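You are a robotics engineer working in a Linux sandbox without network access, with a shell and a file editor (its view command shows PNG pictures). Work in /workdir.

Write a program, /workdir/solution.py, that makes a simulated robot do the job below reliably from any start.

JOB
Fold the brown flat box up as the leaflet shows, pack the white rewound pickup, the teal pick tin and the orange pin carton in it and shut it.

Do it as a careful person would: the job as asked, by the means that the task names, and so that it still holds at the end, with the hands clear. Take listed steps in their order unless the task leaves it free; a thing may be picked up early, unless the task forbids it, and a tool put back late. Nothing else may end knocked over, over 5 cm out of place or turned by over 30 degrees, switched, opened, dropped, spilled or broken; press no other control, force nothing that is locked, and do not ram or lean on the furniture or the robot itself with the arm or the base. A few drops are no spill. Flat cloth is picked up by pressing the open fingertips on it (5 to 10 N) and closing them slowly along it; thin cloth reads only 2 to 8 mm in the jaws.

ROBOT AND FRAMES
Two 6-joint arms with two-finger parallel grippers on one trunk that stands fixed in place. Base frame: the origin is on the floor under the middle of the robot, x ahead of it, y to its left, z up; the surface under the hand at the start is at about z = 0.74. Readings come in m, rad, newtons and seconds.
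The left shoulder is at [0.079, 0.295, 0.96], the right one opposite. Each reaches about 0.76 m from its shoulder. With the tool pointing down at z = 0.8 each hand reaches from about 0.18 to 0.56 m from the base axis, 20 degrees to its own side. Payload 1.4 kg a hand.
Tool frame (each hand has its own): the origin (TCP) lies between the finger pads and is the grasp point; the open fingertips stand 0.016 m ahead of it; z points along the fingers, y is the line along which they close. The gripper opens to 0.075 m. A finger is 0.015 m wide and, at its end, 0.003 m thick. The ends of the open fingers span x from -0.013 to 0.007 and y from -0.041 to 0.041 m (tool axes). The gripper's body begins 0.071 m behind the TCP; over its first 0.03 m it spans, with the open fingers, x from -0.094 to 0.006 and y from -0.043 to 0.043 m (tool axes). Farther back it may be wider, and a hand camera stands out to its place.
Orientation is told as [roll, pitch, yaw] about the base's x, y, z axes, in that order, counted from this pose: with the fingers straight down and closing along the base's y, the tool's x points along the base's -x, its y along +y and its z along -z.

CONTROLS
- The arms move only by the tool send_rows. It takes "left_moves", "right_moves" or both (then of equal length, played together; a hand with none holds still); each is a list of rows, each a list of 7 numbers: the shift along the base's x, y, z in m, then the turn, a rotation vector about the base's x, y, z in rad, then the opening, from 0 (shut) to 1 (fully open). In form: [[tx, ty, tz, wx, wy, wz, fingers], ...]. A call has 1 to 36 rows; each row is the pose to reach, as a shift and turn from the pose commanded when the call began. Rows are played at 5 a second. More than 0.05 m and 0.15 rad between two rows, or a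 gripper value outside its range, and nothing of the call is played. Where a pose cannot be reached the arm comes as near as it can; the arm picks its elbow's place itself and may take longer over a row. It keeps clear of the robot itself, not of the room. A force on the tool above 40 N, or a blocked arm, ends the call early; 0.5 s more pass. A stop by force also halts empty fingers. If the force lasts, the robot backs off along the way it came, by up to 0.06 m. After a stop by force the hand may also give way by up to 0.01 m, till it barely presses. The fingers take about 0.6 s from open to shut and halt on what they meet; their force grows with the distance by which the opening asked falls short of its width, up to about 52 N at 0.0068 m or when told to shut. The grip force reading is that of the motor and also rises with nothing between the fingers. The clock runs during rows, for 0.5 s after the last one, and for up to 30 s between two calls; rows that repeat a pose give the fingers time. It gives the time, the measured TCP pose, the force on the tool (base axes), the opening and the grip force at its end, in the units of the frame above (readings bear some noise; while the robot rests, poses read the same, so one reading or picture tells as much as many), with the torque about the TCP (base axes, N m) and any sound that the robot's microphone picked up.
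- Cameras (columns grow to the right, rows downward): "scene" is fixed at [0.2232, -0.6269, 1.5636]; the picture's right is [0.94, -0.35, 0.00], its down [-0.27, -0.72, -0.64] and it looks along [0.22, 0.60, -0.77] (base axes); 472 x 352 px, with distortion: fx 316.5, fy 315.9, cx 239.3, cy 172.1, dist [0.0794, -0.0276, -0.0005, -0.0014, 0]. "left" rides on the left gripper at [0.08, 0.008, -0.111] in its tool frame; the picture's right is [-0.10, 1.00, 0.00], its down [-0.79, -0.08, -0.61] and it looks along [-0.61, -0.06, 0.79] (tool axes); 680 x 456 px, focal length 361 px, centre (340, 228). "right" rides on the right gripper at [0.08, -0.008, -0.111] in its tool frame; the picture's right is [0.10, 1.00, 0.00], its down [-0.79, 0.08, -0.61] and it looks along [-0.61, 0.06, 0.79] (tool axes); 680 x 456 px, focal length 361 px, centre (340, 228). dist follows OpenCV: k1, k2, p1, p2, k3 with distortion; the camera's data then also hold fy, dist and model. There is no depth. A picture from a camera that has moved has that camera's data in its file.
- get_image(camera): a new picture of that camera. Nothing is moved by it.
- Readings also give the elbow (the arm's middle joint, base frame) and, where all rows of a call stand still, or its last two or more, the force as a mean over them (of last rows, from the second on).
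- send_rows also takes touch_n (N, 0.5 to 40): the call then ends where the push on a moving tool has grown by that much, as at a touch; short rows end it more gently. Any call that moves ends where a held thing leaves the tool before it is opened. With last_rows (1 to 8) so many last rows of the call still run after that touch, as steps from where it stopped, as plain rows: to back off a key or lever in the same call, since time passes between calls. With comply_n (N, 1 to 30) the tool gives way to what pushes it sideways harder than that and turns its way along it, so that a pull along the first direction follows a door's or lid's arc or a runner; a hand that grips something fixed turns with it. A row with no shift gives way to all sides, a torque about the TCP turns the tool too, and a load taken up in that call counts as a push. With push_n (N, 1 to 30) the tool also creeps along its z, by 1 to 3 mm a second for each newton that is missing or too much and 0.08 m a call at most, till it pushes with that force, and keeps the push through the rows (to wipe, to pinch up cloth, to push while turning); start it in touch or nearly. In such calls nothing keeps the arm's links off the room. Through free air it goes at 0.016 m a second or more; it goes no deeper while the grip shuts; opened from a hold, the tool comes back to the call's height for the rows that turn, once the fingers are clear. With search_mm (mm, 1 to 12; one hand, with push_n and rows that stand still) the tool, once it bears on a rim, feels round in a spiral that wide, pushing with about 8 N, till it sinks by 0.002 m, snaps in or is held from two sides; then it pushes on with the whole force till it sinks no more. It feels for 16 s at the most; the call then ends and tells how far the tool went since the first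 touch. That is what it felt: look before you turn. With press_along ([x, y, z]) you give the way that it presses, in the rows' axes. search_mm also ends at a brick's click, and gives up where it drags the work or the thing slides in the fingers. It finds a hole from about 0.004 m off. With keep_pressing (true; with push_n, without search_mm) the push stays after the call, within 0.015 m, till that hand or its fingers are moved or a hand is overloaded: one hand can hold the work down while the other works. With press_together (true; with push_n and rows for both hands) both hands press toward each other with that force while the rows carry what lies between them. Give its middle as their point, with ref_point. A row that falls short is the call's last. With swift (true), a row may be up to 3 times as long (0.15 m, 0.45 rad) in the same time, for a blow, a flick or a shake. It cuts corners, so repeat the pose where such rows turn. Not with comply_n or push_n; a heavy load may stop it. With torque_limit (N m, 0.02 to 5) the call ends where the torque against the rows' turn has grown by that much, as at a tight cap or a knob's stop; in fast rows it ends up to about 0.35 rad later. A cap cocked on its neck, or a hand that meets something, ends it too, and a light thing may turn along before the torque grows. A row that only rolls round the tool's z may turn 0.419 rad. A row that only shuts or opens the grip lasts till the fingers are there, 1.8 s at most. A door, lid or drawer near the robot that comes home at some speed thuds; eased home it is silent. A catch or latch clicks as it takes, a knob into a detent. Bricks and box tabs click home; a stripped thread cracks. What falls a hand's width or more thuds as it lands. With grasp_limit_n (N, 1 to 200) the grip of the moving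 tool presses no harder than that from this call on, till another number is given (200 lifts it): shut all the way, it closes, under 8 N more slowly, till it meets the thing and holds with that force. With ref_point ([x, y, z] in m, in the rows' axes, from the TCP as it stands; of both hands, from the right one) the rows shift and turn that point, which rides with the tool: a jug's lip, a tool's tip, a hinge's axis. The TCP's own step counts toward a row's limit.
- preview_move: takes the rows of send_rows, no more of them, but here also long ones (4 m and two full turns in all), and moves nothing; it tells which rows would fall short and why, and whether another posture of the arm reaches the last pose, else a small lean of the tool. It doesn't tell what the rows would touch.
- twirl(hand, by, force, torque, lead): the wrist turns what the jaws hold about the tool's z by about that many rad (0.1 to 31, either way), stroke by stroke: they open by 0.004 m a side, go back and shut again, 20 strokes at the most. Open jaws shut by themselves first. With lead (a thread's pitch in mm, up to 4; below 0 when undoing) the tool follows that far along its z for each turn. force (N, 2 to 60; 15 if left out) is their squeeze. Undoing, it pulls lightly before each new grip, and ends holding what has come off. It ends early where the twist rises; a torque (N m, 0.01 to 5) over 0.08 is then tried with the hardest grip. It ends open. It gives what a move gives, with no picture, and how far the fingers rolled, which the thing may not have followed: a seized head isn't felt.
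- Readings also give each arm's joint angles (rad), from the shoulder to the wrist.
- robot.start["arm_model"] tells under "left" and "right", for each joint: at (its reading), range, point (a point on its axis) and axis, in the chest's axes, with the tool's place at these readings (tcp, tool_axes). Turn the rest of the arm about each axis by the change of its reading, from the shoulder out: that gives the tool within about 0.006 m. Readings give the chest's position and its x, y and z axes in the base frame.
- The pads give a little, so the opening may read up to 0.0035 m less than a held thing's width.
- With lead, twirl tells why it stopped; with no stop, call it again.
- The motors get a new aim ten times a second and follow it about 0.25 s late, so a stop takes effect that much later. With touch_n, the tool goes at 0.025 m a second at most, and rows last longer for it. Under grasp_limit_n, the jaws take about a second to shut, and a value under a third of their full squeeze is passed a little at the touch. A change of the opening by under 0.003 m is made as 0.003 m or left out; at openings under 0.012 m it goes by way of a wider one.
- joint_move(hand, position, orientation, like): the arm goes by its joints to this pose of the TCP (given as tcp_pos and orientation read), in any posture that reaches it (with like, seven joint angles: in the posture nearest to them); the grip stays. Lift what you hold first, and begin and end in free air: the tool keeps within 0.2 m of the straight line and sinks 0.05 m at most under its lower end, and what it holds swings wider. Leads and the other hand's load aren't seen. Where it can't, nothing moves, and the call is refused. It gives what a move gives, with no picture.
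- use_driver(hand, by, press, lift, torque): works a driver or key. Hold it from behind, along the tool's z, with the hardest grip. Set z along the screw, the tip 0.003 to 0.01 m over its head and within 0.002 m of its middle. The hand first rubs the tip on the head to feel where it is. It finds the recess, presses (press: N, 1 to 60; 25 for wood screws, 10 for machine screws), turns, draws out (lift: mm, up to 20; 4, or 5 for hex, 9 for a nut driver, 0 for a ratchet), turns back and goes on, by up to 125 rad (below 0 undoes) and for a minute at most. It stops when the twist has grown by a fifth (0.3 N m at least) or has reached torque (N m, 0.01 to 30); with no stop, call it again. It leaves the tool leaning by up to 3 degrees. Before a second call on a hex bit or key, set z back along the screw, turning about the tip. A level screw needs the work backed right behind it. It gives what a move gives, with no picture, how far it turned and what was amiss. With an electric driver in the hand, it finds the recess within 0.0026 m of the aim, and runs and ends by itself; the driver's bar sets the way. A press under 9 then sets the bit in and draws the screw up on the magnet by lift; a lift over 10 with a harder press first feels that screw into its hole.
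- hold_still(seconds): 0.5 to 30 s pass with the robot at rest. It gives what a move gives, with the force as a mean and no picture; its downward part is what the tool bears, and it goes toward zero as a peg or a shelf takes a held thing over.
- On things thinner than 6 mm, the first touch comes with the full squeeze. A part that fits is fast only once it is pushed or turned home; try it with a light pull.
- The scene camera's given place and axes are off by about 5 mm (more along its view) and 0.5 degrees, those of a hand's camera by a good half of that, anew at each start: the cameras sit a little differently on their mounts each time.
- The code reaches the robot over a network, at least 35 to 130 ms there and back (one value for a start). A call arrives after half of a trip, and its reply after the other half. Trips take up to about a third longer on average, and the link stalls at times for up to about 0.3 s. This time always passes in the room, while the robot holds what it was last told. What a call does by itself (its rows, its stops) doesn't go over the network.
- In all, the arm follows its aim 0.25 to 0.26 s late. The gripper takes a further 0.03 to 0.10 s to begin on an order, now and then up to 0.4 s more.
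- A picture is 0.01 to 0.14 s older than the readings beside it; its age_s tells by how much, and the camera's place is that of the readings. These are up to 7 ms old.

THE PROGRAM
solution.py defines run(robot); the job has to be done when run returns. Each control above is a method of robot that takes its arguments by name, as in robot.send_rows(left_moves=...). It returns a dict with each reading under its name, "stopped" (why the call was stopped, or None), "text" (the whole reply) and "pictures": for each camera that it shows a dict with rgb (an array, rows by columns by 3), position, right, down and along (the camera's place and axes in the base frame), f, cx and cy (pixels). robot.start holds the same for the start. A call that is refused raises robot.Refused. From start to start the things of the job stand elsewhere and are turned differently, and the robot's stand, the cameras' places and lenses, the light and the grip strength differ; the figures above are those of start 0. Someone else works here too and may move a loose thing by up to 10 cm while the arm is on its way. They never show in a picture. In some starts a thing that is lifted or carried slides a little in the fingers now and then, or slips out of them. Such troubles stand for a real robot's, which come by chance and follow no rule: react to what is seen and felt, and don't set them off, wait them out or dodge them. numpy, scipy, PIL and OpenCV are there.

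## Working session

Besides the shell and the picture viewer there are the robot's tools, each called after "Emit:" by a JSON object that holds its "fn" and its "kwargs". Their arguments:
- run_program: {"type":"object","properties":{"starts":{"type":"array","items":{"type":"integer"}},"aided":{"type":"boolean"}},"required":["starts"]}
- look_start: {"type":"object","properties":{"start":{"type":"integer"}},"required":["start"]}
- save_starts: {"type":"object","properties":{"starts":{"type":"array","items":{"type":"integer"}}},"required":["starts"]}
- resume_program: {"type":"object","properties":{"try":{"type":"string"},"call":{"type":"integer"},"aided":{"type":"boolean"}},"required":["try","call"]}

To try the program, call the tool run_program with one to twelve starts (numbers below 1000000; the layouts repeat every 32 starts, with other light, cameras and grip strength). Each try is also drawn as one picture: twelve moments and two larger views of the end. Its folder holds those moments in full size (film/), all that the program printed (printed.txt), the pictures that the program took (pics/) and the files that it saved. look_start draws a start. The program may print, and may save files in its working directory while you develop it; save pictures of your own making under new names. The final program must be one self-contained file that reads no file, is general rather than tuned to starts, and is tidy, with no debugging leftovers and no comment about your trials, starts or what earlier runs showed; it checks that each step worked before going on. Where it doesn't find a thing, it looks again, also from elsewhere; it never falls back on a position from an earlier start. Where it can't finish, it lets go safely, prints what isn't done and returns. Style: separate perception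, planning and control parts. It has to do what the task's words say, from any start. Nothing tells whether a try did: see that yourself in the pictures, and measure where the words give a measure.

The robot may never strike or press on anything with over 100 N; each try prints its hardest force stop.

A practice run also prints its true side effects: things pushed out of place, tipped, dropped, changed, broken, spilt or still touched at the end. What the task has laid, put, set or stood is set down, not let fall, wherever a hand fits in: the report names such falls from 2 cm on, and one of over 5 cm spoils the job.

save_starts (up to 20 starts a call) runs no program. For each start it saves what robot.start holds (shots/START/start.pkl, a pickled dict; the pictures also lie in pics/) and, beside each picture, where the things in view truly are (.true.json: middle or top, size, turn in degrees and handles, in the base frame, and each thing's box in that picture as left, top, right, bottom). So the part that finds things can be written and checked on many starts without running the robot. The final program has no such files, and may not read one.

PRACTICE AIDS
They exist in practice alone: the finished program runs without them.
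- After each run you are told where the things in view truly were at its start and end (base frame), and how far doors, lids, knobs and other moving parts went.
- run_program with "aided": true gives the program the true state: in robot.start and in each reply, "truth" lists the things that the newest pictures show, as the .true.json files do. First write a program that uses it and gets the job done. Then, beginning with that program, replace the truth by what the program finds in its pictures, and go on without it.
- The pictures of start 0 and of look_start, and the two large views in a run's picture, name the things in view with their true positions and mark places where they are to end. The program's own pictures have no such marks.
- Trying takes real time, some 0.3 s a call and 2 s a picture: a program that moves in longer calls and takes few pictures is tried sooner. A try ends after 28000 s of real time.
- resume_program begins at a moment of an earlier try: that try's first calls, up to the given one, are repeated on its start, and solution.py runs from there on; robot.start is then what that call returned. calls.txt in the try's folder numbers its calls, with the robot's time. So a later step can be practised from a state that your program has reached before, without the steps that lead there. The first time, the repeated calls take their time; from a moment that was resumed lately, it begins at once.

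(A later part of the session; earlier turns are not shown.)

```bash
cd /workdir/dev; cat p0_geo.py p2_ctl.py
```

```text
"""Folds a flat mailer box, packs three small things in it and shuts it."""
import cv2
import numpy as np
from scipy.ndimage import map_coordinates
from scipy.optimize import least_squares
from scipy.spatial.transform import Rotation

# ============================================================================
# Geometry: poses, the box, the hand and the arm
# ============================================================================

MM = 0.001
DEG = np.pi / 180
TABLE_Z = 0.74
CARD = 3 * MM
X, Y, Z = np.eye(3)
TOOL_DOWN = np.diag([-1.0, 1.0, -1.0])
HANDS = ("left", "right")


def turn(vector):
    """The matrix of a rotation vector."""
    return cv2.Rodrigues(np.asarray(vector, float).reshape(3, 1))[0]


def turn_vector(matrix):
    return Rotation.from_matrix(matrix).as_rotvec()


def pose(position=(0, 0, 0), rotation=None):
    result = np.eye(4)
    result[:3, 3] = position
    if rotation is not None:
        result[:3, :3] = rotation
    return result


def inverse(frame):
    return pose(-frame[:3, :3].T @ frame[:3, 3], frame[:3, :3].T)


def apply(frame, points):
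    return np.asarray(points, float) @ frame[:3, :3].T + frame[:3, 3]


def about(point, vector):
    """The motion that turns by a rotation vector about a point."""
    rotation = turn(vector)
    return pose(np.asarray(point) - rotation @ point, rotation)


def blend(first, second, share):
    swing = turn_vector(second[:3, :3] @ first[:3, :3].T)
    return pose(first[:3, 3] + share * (second[:3, 3] - first[:3, 3]), turn(share * swing) @ first[:3, :3])


def on_table(x, y, yaw):
    return pose((x, y, TABLE_Z), turn(yaw * Z))


def yaw_of(frame):
    return np.arctan2(frame[1, 0], frame[0, 0])


def wrap(angle, period=2 * np.pi):
    return (angle + period / 2) % period - period / 2


def unit(vector):
    return vector / np.linalg.norm(vector, axis=-1, keepdims=True)


class Panel:
    """One stiff piece of the blank, in the flat blank's frame (mm).

    The frame lies on the table under the middle of the box's floor: x runs to
    the right along the long walls and y toward the lid.
    """

    def __init__(self, parent, hinge, axis, outline, creases):
        self.parent = parent
        self.hinge = np.array([*hinge, 1.5]) * MM
        self.axis = np.array(axis, float)
        self.outline = np.array(outline, float) * MM
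        self.creases = creases


def make_panels():
    def both_halves(half):
        return half + [(-x, y) for x, y in half[::-1]]

    panels = {
        "floor": Panel(None, (0, 0), X, both_halves([(96.5, -56.6), (96.5, 56.6)]), (0, 1, 2, 3)),
        "front": Panel("floor", (0, -56.6), -X, both_halves([(98, -99.7), (98, -56.6)]), (1, 3)),
        "top": Panel("front", (0, -99.7), -X, both_halves([(94, -106.5), (94.3, -99.7)]), (1, 3)),
        "inner": Panel("top", (0, -106.5), -X, both_halves(
            [(36, -147.7), (38, -150.7), (69, -150.7), (71, -147.7), (91, -147.7), (94, -106.5)]), (5,)),
        "back": Panel("floor", (0, 56.6), X, both_halves([(96.5, 56.6), (96.5, 99.8)]), (1, 3)),
        "lid": Panel("back", (0, 99.8), X, both_halves([(92, 99.8), (92, 202.6)]), (0, 1, 2, 3)),
        "flap": Panel("lid", (0, 202.6), X, both_halves([(88, 202.6), (76, 238.2)]), (3,)),
    }
    for name, s in (("right", 1), ("left", -1)):
        def sided(outline, s=s):
            return [(s * x, y) for x, y in outline]

        panels[name + " side"] = Panel("floor", (s * 96.5, 0), -s * Y, sided(
            [(96.5, -53), (139.9, -53), (139.9, 53), (96.5, 53)]), (0, 2, 3))
        panels[name + " front ear"] = Panel(name + " side", (0, -53), -X, sided(
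            [(100, -53), (100, -109.1), (128.1, -109.1), (138, -89.4), (138, -53)]), (4,))
        panels[name + " back ear"] = Panel(name + " side", (0, 53), X, sided(
            [(99.6, 53), (99.6, 104.1), (128.1, 104.1), (138, 84.1), (138, 53)]), (4,))
        panels[name + " wing"] = Panel("lid", (s * 92, 0), -s * Y, sided(
            [(92, 107.9), (100.5, 109.6), (109.7, 116.1), (119.1, 129.2), (127.5, 145.4), (127.5, 183.1),
             (92, 196.8)]), (6,))
    return panels


PANELS = make_panels()
SLOTS = [np.array([(s * 35, -52.5), (s * 72, -52.5), (s * 72, -47.1), (s * 35, -47.1)]) * MM for s in (1, -1)]


def panel_frames(angles):
    """For each panel, the motion from its place in the flat blank to its folded place."""
    frames = {}
    for name, panel in PANELS.items():
        fold = about(panel.hinge, panel.axis * angles.get(name, 0.0))
        frames[name] = frames[panel.parent] @ fold if panel.parent else fold
    return frames


def finger_edges(width=0.0):
    """Points along the long edges of both fingers, in the tool's frame."""
    z = np.arange(16.0, -50.0, -1.0)
    slanted = np.interp(z, [-50, -45, -35, -20, 0, 16], [-98, -75, -52, -36, -17, -4])
    thickness = np.interp(z, [-60, -30, -10, 0, 16], [27, 14, 7, 5, 2.5])
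    return np.concatenate([np.c_[x, side * (y * MM + width / 2) / MM, z] * MM for side in (-1, 1)
                           for x in (slanted, 0 * z + 7) for y in (0 * z, thickness)])


def within(outline, points):
    """Which points lie inside a convex outline."""
    hull = cv2.convexHull(np.float32(outline / MM))[:, 0] * MM
    sides, offsets = np.roll(hull, -1, 0) - hull, points[:, None, :2] - hull
    return (sides[:, 0] * offsets[..., 1] - sides[:, 1] * offsets[..., 0] >= 0).all(1)


def outer_gap(name, frame, points):
    """The least distance of the points over a panel from its outer face."""
    local = apply(inverse(frame), points)
    over = within(PANELS[name].outline, local)
    return -local[over, 2].max() if over.any() else np.inf


class Chain:
    """Forward and inverse kinematics of one arm, as its motors reckon them."""

    JOINTS = [0, 1, 3, 4, 5, 6]

    def __init__(self, start, hand):
        model = start["arm_model"][hand]
        chest = np.array(start["chest position"])
        self.home = np.array(model["at"])[self.JOINTS]
        self.limits = np.array(model["range"])[self.JOINTS]
        self.points = np.array(model["point"])[self.JOINTS] + chest
        self.axes = unit(np.array(model["axis"])[self.JOINTS])
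        self.tool = pose(np.array(model["tcp"]) + chest,
                         Rotation.from_matrix(np.array(model["tool_axes"]).T).as_matrix())

    def links(self, joints):
        """The tool's pose and a point and the direction of each joint's axis."""
        frame, points, axes = np.eye(4), [], []
        for point, axis, change in zip(self.points, self.axes, joints - self.home):
            points.append(apply(frame, point))
            axes.append(frame[:3, :3] @ axis)
            frame = frame @ about(point, axis * change)
        return frame @ self.tool, np.array(points), np.array(axes)

    def forward(self, joints):
        return self.links(joints)[0]

    def solve(self, goal, joints):
        """The joint angles nearest to the goal, and by how much they miss it."""
        for _ in range(30):
            tool, points, axes = self.links(joints)
            error = np.r_[goal[:3, 3] - tool[:3, 3], 0.2 * turn_vector(goal[:3, :3] @ tool[:3, :3].T)]
            if np.abs(error).max() < 2e-5:
                break
            jacobian = np.vstack([np.cross(axes, tool[:3, 3] - points).T, 0.2 * axes.T])
            step = np.linalg.solve(jacobian.T @ jacobian + 1e-5 * np.eye(6), jacobian.T @ error)
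            joints = np.clip(joints + step * min(1.0, 0.4 / np.abs(step).max()), *self.limits.T)
        return joints, np.linalg.norm(error)

    def margin(self, joints):
        return np.minimum(joints - self.limits[:, 0], self.limits[:, 1] - joints).min()


from p1_vis import *  # DEV
# ============================================================================
# Control
# ============================================================================

OPENING = 75 * MM
TIP = np.array([1.5, 0, 16]) * MM


class GiveUp(Exception):
    """The job can't go on."""


class Arm:
    """One arm: what it was told, what it reads, and how its true pose differs from that."""

    WRIST_SAG = 0.012
    STIFFNESS = np.array([300.0, 200.0, 200.0, 17.0, 13.3, 11.5])
    FRICTION = np.array([1.0, 1.0, 0.8, 0.07, 0.03, 0.05])

    def __init__(self, start, hand):
        self.hand = hand
        self.chain = Chain(start, hand)
        self.offsets = np.zeros(6)
        self.mount = np.zeros(6)
        self.grip = min(1.0, start[hand + "_width"] / OPENING)
        self.update(start)
        self.told = self.read
        self.aim, self.effort = self.read, np.zeros(3)

    def update(self, reply):
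        orientation = Rotation.from_euler("xyz", reply[self.hand + "_orientation"]).as_matrix()
        self.read = pose(reply[self.hand + "_tcp_pos"], orientation @ TOOL_DOWN)
        self.joints = self.chain.solve(self.read, np.array(reply[self.hand + "_joint angles"])[Chain.JOINTS])[0]
        self.width = reply[self.hand + "_width"]
        self.force = np.array(reply[self.hand + "_force"])

    def bend(self, joints, offsets=None):
        """By how much the true joint angles exceed the read ones."""
        tool, points, axes = self.chain.links(joints)
        weight = apply(tool, [-0.04, 0, -0.13])
        sag = np.zeros(6)
        sag[3] = self.WRIST_SAG * axes[3] @ np.cross(weight - points[3], -12 * Z)
        return (self.offsets if offsets is None else offsets) + sag

    def true_tool(self, joints, offsets=None):
        return self.chain.forward(joints + self.bend(joints, offsets))

    def true_camera(self, shot, offsets=None, mount=None):
        on_tool = inverse(self.chain.forward(shot.joints)) @ shot.told
        return nudged(self.true_tool(shot.joints, offsets) @ on_tool, self.mount if mount is None else mount)

    @property
    def tool(self):
        """Where the tool truly is."""
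        return self.true_tool(self.joints)

    def levers(self, joints):
        """The torque in each joint for a force at the fingertips."""
        tool, points, axes = self.chain.links(joints)
        return np.cross(axes, apply(tool, TIP) - points)

    @property
    def push(self):
        """The force with which the fingertips push, judged by how far the joints trail their aims."""
        torques = (self.chain.solve(self.told, self.joints)[0] - self.joints) * self.STIFFNESS
        return np.linalg.lstsq(self.levers(self.joints) / self.FRICTION[:, None], torques / self.FRICTION, None)[0]

    def order_for(self, goal, effort, joints):
        """The pose to tell so that the tool pushes with an effort at a true pose.

        Also gives the joint angles there, and by how much the arm falls short of it.
        """
        bend = self.bend(joints)
        true, miss = self.chain.solve(goal, joints + bend)
        joints = true - self.bend(true - bend)
        told = joints + self.levers(joints) @ effort / self.STIFFNESS
        return self.chain.forward(told), joints, miss + max(0.0, -self.chain.margin(told)) * 0.2


class Rig:
    """The two arms and the cameras."""

    def __init__(self, robot):
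        self.robot = robot
        self.arms = {hand: Arm(robot.start, hand) for hand in HANDS}
        self.reply = robot.start
        self.heard = []

    def take(self, reply):
        self.reply = reply
        for arm in self.arms.values():
            arm.update(reply)
        self.heard += [line for line in reply["text"].splitlines() if "sound" in line or "click" in line]

    def shot_of(self, camera, picture):
        if camera not in self.arms:
            return Shot(picture)
        shot = Shot(picture, camera, self.arms[camera].joints)
        shot.camera = self.arms[camera].true_camera(shot)
        return shot

    def look(self, camera):
        return self.shot_of(camera, self.robot.get_image(camera=camera)["pictures"][camera])

    def wait(self, seconds=0.5):
        self.take(self.robot.hold_still(seconds=seconds))

    def move(self, step=0.03, swing=0.12, rest=0, limits=None, **paths):
        """Takes the hands through lists of waypoints, in step with each other. Gives why it was stopped, or None."""
        now = {hand: Way(self.arms[hand].aim, self.arms[hand].grip * OPENING, self.arms[hand].effort) for hand in paths}
        rows = {hand: [] for hand in paths}
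        for index in range(max(map(len, paths.values()))):
            goals = {hand: path[index].after(now[hand]) if index < len(path) else now[hand]
                     for hand, path in paths.items()}
            count = max(now[hand].rows_to(goals[hand], step, swing) for hand in paths)
            for hand in paths:
                rows[hand] += [now[hand].toward(goals[hand], k / count) for k in range(1, count + 1)]
            now = goals
        orders = {hand: self.orders(hand, rows[hand] + rows[hand][-1:] * rest) for hand in paths}
        for first in range(0, len(next(iter(orders.values()))), 36):
            stopped = self.send({hand: order[first:first + 36] for hand, order in orders.items()}, limits or {})
            if stopped:
                return stopped
        return None

    def orders(self, hand, ways):
        arm, joints, result = self.arms[hand], self.arms[hand].joints, []
        for way in ways:
            order, joints, miss = arm.order_for(way.pose, way.effort, joints)
            if miss > 0.004:
                raise GiveUp(f"the {hand} arm can't reach {np.round(way.pose[:3, 3], 3)}")
            result.append((order, way))
        return result

    def send(self, orders, limits):
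        moves = {}
        for hand, order in orders.items():
            told = self.arms[hand].told
            moves[hand + "_moves"] = [[*map(float, goal[:3, 3] - told[:3, 3]),
                                       *map(float, turn_vector(goal[:3, :3] @ told[:3, :3].T)),
                                       float(np.clip(way.width / OPENING, 0, 1))] for goal, way in order]
        reply = self.robot.send_rows(**moves, **limits)
        self.take(reply)
        for hand, order in orders.items():
            arm = self.arms[hand]
            arm.told, way = order[-1]
            arm.aim, arm.grip, arm.effort = way.pose, way.width / OPENING, way.effort
            if reply["stopped"]:
                arm.told, arm.aim, arm.effort = arm.read, arm.tool, np.zeros(3)
        return reply["stopped"]


class Way:
    """A waypoint: the tool's true pose, its opening and the force that it pushes with. None keeps a value."""

    def __init__(self, pose=None, width=None, effort=(0.0, 0.0, 0.0)):
        self.pose, self.width, self.effort = pose, width, np.array(effort, float)

    def after(self, last):
        return Way(last.pose if self.pose is None else self.pose, last.width if self.width is None else self.width,
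                   self.effort)

    def toward(self, goal, share):
        return Way(blend(self.pose, goal.pose, share), self.width + share * (goal.width - self.width),
                   self.effort + share * (goal.effort - self.effort))

    def rows_to(self, goal, step, swing):
        force = np.linalg.norm(goal.effort - self.effort)
        shift = np.linalg.norm(goal.pose[:3, 3] - self.pose[:3, 3])
        angle = np.linalg.norm(turn_vector(goal.pose[:3, :3] @ self.pose[:3, :3].T))
        return int(np.ceil(max(1, shift / step + force / 15, force / 4, angle / swing + force / 8,
                               abs(goal.width - self.width) / (0.35 * OPENING)) - 1e-3))


def hand_pose(tip, yaw=0.0, lean=(0.0, 0.0), finger=0.0):
    """The tool's pose with a fingertip at a point.

    The hand is turned by yaw, and then its top leans over by the vector lean (rad) about that fingertip.
    finger is the tip's place along the closing line.
    """
    rotation = turn(np.cross(Z, [*lean, 0.0])) @ turn(yaw * Z) @ TOOL_DOWN
    return pose(np.asarray(tip) - rotation @ (TIP + finger * Y), rotation)


def calibrate(rig, fits):
    """Fits both arms' joint offsets and camera mounts to views of the blank, and gives the blank's pose."""
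    guess = fits[0].box
    start = np.array([*guess[:2, 3], yaw_of(guess)])
    prior = np.r_[[0.015, 0.015, 0.03, 0.06, 0.06, 0.06], [0.005] * 3, [0.0025] * 3]
    slack = np.diag(np.r_[[0.003] * 3, [0.0007] * 3] ** 2)
    weights = [np.linalg.cholesky(np.linalg.inv(np.linalg.inv(fit.information) + slack)).T for fit in fits]

    def split(x):
        return {hand: x[12 * i:12 * i + 12] * prior for i, hand in enumerate(HANDS)}, on_table(*(start + 0.02 * x[24:]))

    def residuals(x):
        errors, box = split(x)
        result = [x[:24]]
        for fit, weight in zip(fits, weights):
            error = errors[fit.shot.hand]
            seen = rig.arms[fit.shot.hand].true_camera(fit.shot, error[:6], error[6:]) @ fit.view
            gap = inverse(box) @ seen
            result.append(weight @ np.r_[turn_vector(gap[:3, :3]), gap[:3, 3]])
        return np.concatenate(result)

    solution = least_squares(residuals, np.zeros(27), loss="soft_l1", f_scale=2.0, max_nfev=20)
    errors, box = split(solution.x)
    for hand, error in errors.items():
        arm = rig.arms[hand]
        arm.offsets, arm.mount = error[:6], error[6:]
        arm.aim = arm.true_tool(arm.chain.solve(arm.told, arm.joints)[0])
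    return box, np.abs(solution.fun[24:]).reshape(-1, 6).max(1)
```

```bash
cd /workdir/dev; cat p1_vis.py
```

```text
from p0_geo import *  # DEV
# ============================================================================
# Perception
# ============================================================================


class Shot:
    """A picture with its camera's pose in the base frame."""

    def __init__(self, picture, hand=None, joints=None):
        self.hand, self.joints = hand, joints
        axes = np.array([picture["right"], picture["down"], picture["along"]], float).T
        self.told = pose(picture["position"], Rotation.from_matrix(axes).as_matrix())
        self.camera = self.told
        self.focal = np.array([picture["f"], picture.get("fy", picture["f"])])
        self.centre = np.array([picture["cx"], picture["cy"]]) - 0.5
        self.distortion = picture.get("dist")
        self.rgb = cv2.GaussianBlur(np.asarray(picture["rgb"], np.float32), (0, 0), 0.7)
        self.light = self.rgb.mean(-1)
        logs = np.log(self.rgb + 4)
        self.warmth = logs[..., 0] - logs[..., 2]
        self.green = logs[..., 1] - (logs[..., 0] + logs[..., 2]) / 2

    def pixels(self, points):
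        """Pixels of points given in the camera's frame."""
        flat = points[..., :2] / np.maximum(points[..., 2:], 0.01)
        if self.distortion is not None:
            k1, k2, p1, p2, k3 = self.distortion
            a, b = np.clip(flat[..., 0], -1.1, 1.1), np.clip(flat[..., 1], -1.1, 1.1)
            r2 = a * a + b * b
            gain = 1 + k1 * r2 + k2 * r2 ** 2 + k3 * r2 ** 3
            flat = np.stack([a * gain + 2 * p1 * a * b + p2 * (r2 + 2 * a * a),
                             b * gain + p1 * (r2 + 2 * b * b) + 2 * p2 * a * b], -1)
        return flat * self.focal + self.centre

    def project(self, points):
        return self.pixels(apply(inverse(self.camera), points))

    def inside(self, pixels, border=1):
        height, width = self.light.shape
        return ((pixels[..., 0] >= border) & (pixels[..., 0] <= width - 1 - border)
                & (pixels[..., 1] >= border) & (pixels[..., 1] <= height - 1 - border))

    def card_evidence(self):
        """+1 where the picture shows card, -1 where it shows something else, 0 where the robot may hide it."""
        card = (self.warmth > 0.3) & (self.warmth < 0.95) & (self.green > 0.0) & (self.green < 0.25)
        return np.where(self.light < 55, 0.0, np.where(card, 1.0, -1.0)).astype(np.float32)


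def sample(image, pixels):
    return map_coordinates(image, [pixels[..., 1], pixels[..., 0]], order=1, cval=0.0)


def blank_template(cell, size):
    """The flat blank as +1 with a rim of -1, seen from above."""
    mask = np.zeros((size, size), np.uint8)
    for panel in PANELS.values():
        cv2.fillPoly(mask, [np.round((panel.outline / cell + size // 2) * 16).astype(np.int32)], 1, shift=4)
    width = 2 * int(round(0.016 / cell)) + 1
    kernel = cv2.getStructuringElement(cv2.MORPH_ELLIPSE, (width, width))
    rim = cv2.dilate(mask, kernel) - mask
    core = cv2.erode(mask, kernel)
    return mask - 0.6 * core.astype(np.float32) - rim


def search_blank(shots, centre, reach, yaws, cell=0.004):
    """The flat blank's pose by a template search on the table's plane, and the share of it that agrees."""
    size = 2 * int(0.28 / cell) + 1
    steps = np.arange(-int(reach / cell) - size // 2, int(reach / cell) + size // 2 + 1) * cell
    xs, ys = np.meshgrid(centre[0] + steps, centre[1] + steps)
    ground = np.stack([xs, ys, np.full_like(xs, TABLE_Z + CARD)], -1)
    evidence = sum(sample(shot.card_evidence(), shot.project(ground)) for shot in shots)
    evidence = np.clip(evidence, -1, 1).astype(np.float32)
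    template = blank_template(cell, size).astype(np.float32)
    best = (-np.inf, None)
    for yaw in yaws:
        warp = cv2.getRotationMatrix2D((size // 2, size // 2), -yaw / DEG, 1.0)
        scores = cv2.matchTemplate(evidence, cv2.warpAffine(template, warp, (size, size)), cv2.TM_CCORR)
        row, column = np.unravel_index(scores.argmax(), scores.shape)
        if scores[row, column] > best[0]:
            place = row + size // 2, column + size // 2
            best = (scores[row, column], on_table(xs[place], ys[place], yaw))
    return best[1], best[0] / np.abs(template).sum()


def rim_points(step=4 * MM):
    """Points along every panel's rim: the panel, the point and the outward direction."""
    names, points, normals = [], [], []
    loops = [(name, panel.outline, 1) for name, panel in PANELS.items()] + [("floor", slot, -1) for slot in SLOTS]
    for name, loop, way in loops:
        ends = np.roll(loop, -1, 0)
        way *= np.sign(np.sum(loop[:, 0] * ends[:, 1] - loop[:, 1] * ends[:, 0]))
        for a, b in zip(loop, ends):
            length = np.linalg.norm(b - a)
            count = int((length - 4 * MM) / step)
            along = (b - a) / length
            for distance in 2 * MM + (np.arange(count) + 0.5) / max(count, 1) * (length - 4 * MM):
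                names.append(name)
                points.append([*(a + distance * along), CARD / 2])
                normals.append([way * along[1], -way * along[0], 0])
    return np.array(names), np.array(points), np.array(normals)


RIM_NAMES, RIM_POINTS, RIM_NORMALS = rim_points()


def fold_points(frames, names, points):
    result = np.empty_like(points)
    for name in set(names):
        chosen = names == name
        result[chosen] = apply(frames[name], points[chosen])
    return result


def draw_box(shot, view, frames):
    """The box's silhouette, where view is the box's pose in the camera's frame."""
    mask = np.zeros(shot.light.shape, np.uint8)

    def corners(name, loop, height):
        points = apply(view @ frames[name], np.c_[loop, np.full(len(loop), height)])
        return np.round(np.clip(shot.pixels(points), -4000, 4000) * 16).astype(np.int32)

    for name, panel in PANELS.items():
        low, high = corners(name, panel.outline, 0.0), corners(name, panel.outline, CARD)
        for face in (low, high):
            cv2.fillPoly(mask, [face], 1, shift=4)
        for i in range(len(low)):
            cv2.fillConvexPoly(mask, np.array([low[i - 1], low[i], high[i], high[i - 1]]), 1, shift=4)
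        if name == "floor":
            for slot in SLOTS:
                cv2.fillPoly(mask, [corners(name, slot, CARD)], 0, shift=4)
    return mask


class Matches:
    """Where a picture shows the card's border near the silhouette of the box as believed."""

    def __init__(self, shot, view, angles, span, skip=()):
        frames = panel_frames(angles)

        def pixels(points):
            return shot.pixels(apply(view, fold_points(frames, RIM_NAMES, points)))

        middle = pixels(RIM_POINTS)
        along = unit(pixels(RIM_POINTS + 1e-4 * np.cross(Z, RIM_NORMALS)) - middle + 1e-9)
        normal = np.c_[along[:, 1], -along[:, 0]]
        normal *= np.sign(np.sum(normal * (pixels(RIM_POINTS + 1e-4 * RIM_NORMALS) - middle), 1))[:, None]
        face = np.sign(np.sum(normal * (pixels(RIM_POINTS + 1e-4 * Z) - middle), 1))
        points = RIM_POINTS + face[:, None] * Z * CARD / 2
        here = pixels(points)
        steps = np.arange(-span - 3, span + 3.01, 0.5)
        lines = here[:, None] + normal[:, None] * steps[:, None]
        depth = apply(view, fold_points(frames, RIM_NAMES, points))[:, 2]
        free = sample(draw_box(shot, view, frames).astype(np.float32), here + 2.5 * normal) < 0.1
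        usable = free & shot.inside(lines).all(1) & (depth > 0.04) & ~np.isin(RIM_NAMES, skip)

        warmth, light = sample(shot.warmth, lines), sample(shot.light, lines)
        drop = warmth[:, :-6] - warmth[:, 6:]
        lit = np.minimum(light[:, :-6], light[:, 6:]) > 42
        weight = np.exp(-0.5 * (steps[3:-3] / (1.2 * span)) ** 2)
        index = np.clip((drop * lit * weight).argmax(1), 1, drop.shape[1] - 2)
        rows = np.arange(len(index))
        found = usable & lit[rows, index] & (drop[rows, index] > 0.15) & (warmth[rows, index] < 1.1)
        tint = sample(shot.rgb[..., 0] - shot.rgb[..., 2], lines)
        window = np.clip(index[:, None] + 3 + np.arange(-4, 5), 0, len(steps) - 1)
        fall = np.maximum(-np.diff(np.take_along_axis(tint, window, 1), axis=1), 0) ** 2 + 1e-9
        offset = steps[index + 3] + (fall @ (np.arange(-3.5, 4) * 0.5)) / fall.sum(1)

        self.shot = shot
        self.expected = RIM_NAMES[usable & (light[:, len(steps) // 2] > 42)]
        self.names, self.points, self.normal = RIM_NAMES[found], points[found], normal[found]
        self.target = (here + normal * offset[:, None])[found]

    def errors(self, view, angles):
        points = fold_points(panel_frames(angles), self.names, self.points)
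        return np.sum((self.shot.pixels(apply(view, points)) - self.target) * self.normal, 1)


def nudged(frame, change):
    """A frame turned and shifted in its own axes."""
    return frame @ pose(change[3:6], turn(change[:3]))


class BoxFit:
    """The box's pose and fold angles, fitted to its silhouette in one picture.

    spread holds the uncertainty of the turn and the shift in the box's axes; loose maps the folds that
    may have moved to their uncertainty.
    """

    def __init__(self, shot, box, angles, spread, loose=None, spans=(14, 9, 6, 4, 3), skip=()):
        loose = loose or {}
        scale = np.r_[spread, list(loose.values())]
        view = inverse(shot.camera) @ box

        def state(x):
            change = x * scale
            bent = {name: angles.get(name, 0.0) + step for name, step in zip(loose, change[6:])}
            return nudged(view, change), {**angles, **bent}

        x = np.zeros(len(scale))
        for span in spans:
            matches = Matches(shot, *state(x), span, skip)
            soft = span / 6

            def residuals(x):
                errors = matches.errors(*state(x)) / soft
                return np.r_[np.sign(errors) * np.sqrt(np.log1p(errors ** 2)) * 0.7, x]

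            solution = least_squares(residuals, x, max_nfev=15)
            x = solution.x
        self.shot = shot
        self.view, self.angles = state(x)
        self.box = shot.camera @ self.view
        self.information = (solution.jac.T @ solution.jac / np.outer(scale, scale))[:6, :6]
        self.agreeing = matches.names[np.abs(matches.errors(self.view, self.angles)) < 1.2]
        self.expected = matches.expected
        self.count = len(self.agreeing)
        self.share = self.count / max(len(self.expected), 1)
```

```bash
cd /workdir/dev; cat p3_job.py
```

```text
from p2_ctl import *  # DEV
# ============================================================================
# Planning: hand paths in the box's frame, in mm, degrees and newtons
# ============================================================================

SIDE_OF = {"left": -1, "right": 1}
OTHER = {"left": "right", "right": "left"}
SHUT_FINGERS = finger_edges()


def cos_sin(degrees):
    return np.cos(degrees * DEG), np.sin(degrees * DEG)


class Site:
    """The box's place, with an extra lean of the hand toward its shoulder for a longer reach."""

    def __init__(self, box, ease=(0.0, 0.0)):
        self.box, self.ease = box, np.array(ease, float)

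    def way(self, tip, heading=0.0, lean=(0.0, 0.0), effort=(0.0, 0.0, 0.0), width=0.0, finger=0.0, tilt=0.0):
        """A waypoint for a fingertip. At heading 0 the fingers' slanted edges face the lid.

        After its lean, the hand's top is tilted toward the box's front.
        """
        tip = np.array(tip) * MM
        hand = about(tip, tilt * DEG * X) @ hand_pose(tip, (heading + 90) * DEG, (self.ease + lean) * DEG, finger * MM)
        return Way(self.box @ hand, width * MM, self.box[:3, :3] @ np.array(effort, float))

    def tip_of(self, arm, finger=0.0):
        return apply(inverse(self.box) @ arm.tool, TIP + finger * MM * Y) / MM

    def against(self, name, angles, spot, heading=0.0, lean=(0.0, 0.0), push=0.0, gap=0.0):
        """The shut fingers on a panel's outer face, with their tips over a spot of the flat blank."""
        frame = panel_frames({key: angle * DEG for key, angle in angles.items()})[name]
        tip, inward = apply(frame, np.array([*spot, 0.0]) * MM) / MM, frame[:3, 2]
        fingers = apply(self.way(tip, heading, lean).pose, SHUT_FINGERS)
        shift = min(outer_gap(name, self.box @ frame, fingers) / MM, 0.0) - gap
        return self.way(tip + shift * inward, heading, lean, push * inward)


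def raised(way, height):
    return Way(pose(height * MM * Z) @ way.pose, way.width)


def steps(first, last, size):
    return np.linspace(first, last, int(round(abs(last - first) / size)) + 1)


class Hold:
    """One hand's shut fingers pressing the blank on the mat, leaning away from the other hand."""

    def __init__(self, site, hand, spot, force, heading=0.0, lean=20.0, forward=0.0, level=2.0):
        self.site, self.hand, self.spot, self.force, self.level = site, hand, spot, force, level
        self.heading, self.lean = heading, (SIDE_OF[hand] * lean, -forward)

    def over(self, height):
        return self.site.way((*self.spot, height), self.heading, self.lean)

    def down(self, counter=(0.0, 0.0)):
        return self.site.way((*self.spot, self.level), self.heading, self.lean, (*counter, -self.force))


class Flap:
    """A side or a wing that lies flat, to be folded up and over by one hand's shut fingers."""

    def __init__(self, site, side, hinge, depth, moment):
        self.site, self.depth, self.moment = site, depth, moment
        self.hinge, self.inward = np.array([side * hinge[0], hinge[1], 1.5]), -side * X

    def way(self, ahead, up, lean=0.0, effort=(0.0, 0.0)):
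        return self.site.way(self.hinge + ahead * self.inward + up * Z, 0.0, -lean * self.inward[:2],
                             effort[0] * self.inward + effort[1] * Z)

    def place_of(self, arm):
        offset = self.site.tip_of(arm) - self.hinge
        return offset @ self.inward, offset[2]

    def beside(self, up, down_force=0.0):
        return self.way(-self.depth - 8, up, 0, (0, -down_force))

    def slide_in(self, up, press):
        """Along the mat against the free edge."""
        return [self.beside(up, 3), self.way(-self.depth - 2, up, 0, (3, -4)),
                self.way(-self.depth + 3, up, 0, (press, -6))]

    def caught(self, start, angle, press):
        """The free edge sticks to the fingertips by friction and goes with them along its arc."""
        c, s = cos_sin(angle)
        lift = self.moment / self.depth * min(1.0, angle / 20)
        return self.way(start[0] + self.depth * (1 - c), start[1] + self.depth * s, 0,
                        (press * c + lift * s, lift * c - press * s))

    def on_edge(self, angle, press, share=1.0, lean=28.0, above_tip=8.0):
        """The free edge rests on the leaning fingers' face, pressed toward the hinge so that it doesn't slip."""
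        (c, s), (lean_c, lean_s) = cos_sin(angle), cos_sin(lean)
        half, lift = 2.5 + 0.16 * above_tip, share * self.moment / self.depth
        return self.way(-self.depth * c - 1.5 * s + above_tip * lean_s - half * lean_c,
                        self.depth * s - 1.5 * c - above_tip * lean_c - half * lean_s,
                        lean, (lift * s + press * c, lift * c - press * s))

    def on_face(self, angle, push=0.0):
        """The fingertips push on the outer face."""
        c, s = cos_sin(angle)
        lean, radius = np.interp(angle, [80, 110], [28, 10]), self.depth - 9
        stand_off = 1.5 + 2.5 * abs(cos_sin(angle + lean - 90)[0])
        return self.way(-radius * c - stand_off * s, radius * s - stand_off * c, lean, (push * s, push * c))

    def hook_and_turn(self):
        """From the end of the catch: let go, get under the edge that stays raised, and take it past upright."""
        push = 0.65 * self.moment / (self.depth - 9)
        return ([self.way(-self.depth - 7, 0.6 * self.depth), self.way(-self.depth - 10, 4, 28), self.on_edge(16, 0, 0)]
                + [self.on_edge(angle, np.interp(angle, [20, 65], [6, 0])) for angle in steps(20, 75, 7)]
                + [self.on_face(angle, push) for angle in steps(80, 130, 12)])

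    def let_back(self, peak):
        return [self.on_face(angle) for angle in steps(peak - 10, 70, 20)] + [self.way(-25, 75, 20)]


def ear_way(site, hand, stroke, angle, push=0.0):
    """The shut fingers low on a standing ear, leaning away from it so that they don't tilt the side.

    The wrist can't follow a front ear in one go, so that takes a first and a second stroke.
    """
    side, end = SIDE_OF[hand], stroke.split()[0]
    if end == "back":
        heading, lean = 0.0, (side * np.interp(angle, [60, 120], [24, -4]), 0.0)
    else:
        c, s = cos_sin(max(angle, 0))
        heading = -side * np.clip(angle, 0, 40) if stroke == "front first" else side * min(180 - angle, 130)
        slope = 20 if stroke == "front first" else np.interp(angle, [20, 50, 90], [30, 18, 14])
        lean = (side * slope * c, -slope * s)
    return site.against(f"{hand} {end} ear", {f"{hand} side": 88, f"{hand} {end} ear": angle},
                        (side * 108, 91 if end == "back" else -92), heading, lean, push)


class Front:
    """The front wall with its top and the inner wall, which are raised together and then rolled in."""

    HINGE, MOMENT, CATCH = -56.6, 330.0, -138.0

    def __init__(self, site, hand):
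        self.site, self.side = site, SIDE_OF[hand]

    def by_edge(self, x, y, z, lean=3.0, press=0.0, effort=(0.0, 0.0)):
        return self.site.way((self.side * x, y, z), -10 * self.side, (self.side * lean, 0), (-self.side * press, *effort))

    def beside(self, up, down_force=0.0):
        return self.by_edge(101, self.CATCH, up, effort=(0, -down_force))

    def slide_in(self, up, press):
        return [self.beside(up, 4), self.by_edge(94, self.CATCH, up, 3, 3, (0, -5)),
                self.by_edge(91, self.CATCH, up, 3, press, (0, -7))]

    def caught(self, start, angle, press, away=0.0):
        """The inner wall's side edge sticks to the fingers' upright face by friction."""
        c, s = cos_sin(angle)
        radius = self.HINGE - start[1] + 5
        lift = self.MOMENT / radius * min(1.0, angle / 15) * (press > 0)
        return self.by_edge(abs(start[0]) + away, self.HINGE + 5 - (radius - min(1.5, angle / 13)) * c,
                            start[2] + radius * s, 14, press, (lift * s, lift * c))

    def behind(self, y, z, effort=(0.0, 0.0), width=0.0):
        """The jaws across the wall, with the tip of the finger that is nearer to the lid at a point."""
        return self.site.way((self.side * 36, y, z), self.side * 90, (self.side * 20, 0), (0, *effort), width,
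                             -self.side * width / 2)

    def pushed_up(self, angle, push=0.0):
        c, s = cos_sin(angle)
        return self.behind(self.HINGE - 91 * c - 1.5 * s - 4.7, 91 * s - 1.5 * c - 12, (push * s, push * c))

    def rolled(self, roll, push, slack=None):
        """A fingertip on the inner wall's face. With slack, the other finger is that far from the front wall."""
        top = min(max(roll / 2, roll - 12), 90)
        frame = panel_frames({"front": 91 * DEG, "top": top * DEG, "inner": (roll - top) * DEG})["inner"]
        _, y, z = apply(frame, np.array([0, -139.5, 0]) * MM) / MM
        y -= 2.5 * np.clip((100 - roll) / 20, 0, 1)
        effort = push * frame[1:3, 2] * (np.clip((90 - roll) / 30, 0, 1), 1)
        return self.behind(y, z, effort, 0.0 if slack is None else max(0.0, y + 58.1 + slack))

    def astride(self, z, width, down_force=0.0):
        return self.behind(-53.2 + width / 2, z, (0, -down_force), width)


def clamp_way(site, hand, height, width, down_force=0.0):
    """The jaws across the finished front wall, near the hand's own end of it."""
    side = SIDE_OF[hand]
    return site.way((side * 62, -53.2, height), side * 90, (side * 28, 0), (0, 0, -down_force), width)


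def folded(name, point, **angles):
    """Where a point of the flat blank goes when the given folds are made."""
    return apply(panel_frames({key: angle * DEG for key, angle in angles.items()})[name], np.array(point) * MM) / MM


def backed_off(way, distance):
    return Way(way.pose @ pose(-distance * MM * Z), way.width, way.effort)


class Lid:
    """The back wall with the lid and its flap."""

    def __init__(self, site, hand):
        self.site, self.side = site, SIDE_OF[hand]

    def by_wing(self, angle, width, lift=0.0, out=0.0):
        """The jaws across a standing wing, which pivots in them while it is carried round the back wall's foot."""
        c, s = cos_sin(angle)
        return backed_off(self.site.way(folded("lid", (self.side * 88, 165, 17), back=angle), 0, (-self.side * 8, 0),
                                        (0, -lift * s, lift * c), width, tilt=20 + 0.4 * angle), out)

    def by_flap(self, back, lid, flap, width, out=0.0):
        """The jaws on the flap's faces, coming in aslant from the hand's side."""
        tip = folded("flap", (self.side * 42, 211, 1.5), back=back, lid=lid, flap=flap)
        return backed_off(self.site.way(tip, self.side * 90, (self.side * 40, 0), width=width,
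                                        tilt=back + lid + flap - 90), out)

    def rear_finger(self, tip, tilt, width, effort=(0.0, 0.0, 0.0)):
        return self.site.way((self.side * 12, *tip[1:]), self.side * 90, (self.side * 22, 0), effort, width,
                             -self.side * width / 2, tilt)

    def backing(self, x, y, z, push=0.0):
        """The other hand's shut fingers behind the back wall."""
        return self.site.way((-self.side * x, y, z), 0, (-self.side * 36, 0), (0, -push, 0))

    def pushed_over(self, back, lid, flap, push=0.0, gap=0.0):
        """The rear finger behind the lid, with the flap between the open jaws."""
        slope = back + lid
        tilt = np.interp(slope, [45, 80, 115, 150], [22, 10, 10, 0])
        ridge, end = (folded(name, (0, y, 0), back=back, lid=lid, flap=flap) for name, y in (("lid", 202.6), ("flap", 238.2)))
        behind = np.array([0, *cos_sin(tilt)])
        tip = ridge - np.interp(slope, [100, 140], [16, 32]) * np.array([0, *cos_sin(max(slope, 90 + tilt))])
        tip += (max((end - tip) @ behind, 0.0) + gap) * behind
        c, s = cos_sin(slope)
        return self.rear_finger(tip, tilt, 75, (0, -push * s, push * c))

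    def tucking(self, lid, flap, push=0.0, tuck=0.0, back=90.0):
        """The rear fingertip on the lid and the front one on the flap."""
        rear = folded("lid", (0, 170.6, 0), back=back, lid=lid)
        front = folded("flap", (0, 229.6, 0), back=back, lid=lid, flap=flap)
        _, ahead, down = rear - front
        (c, s), (flap_c, flap_s) = cos_sin(back + lid), cos_sin(back + lid + flap)
        return self.rear_finger(rear, np.arctan2(down, ahead) / DEG, np.hypot(ahead, down),
                                (0, -push * s - tuck * flap_s, push * c + tuck * flap_c))
```

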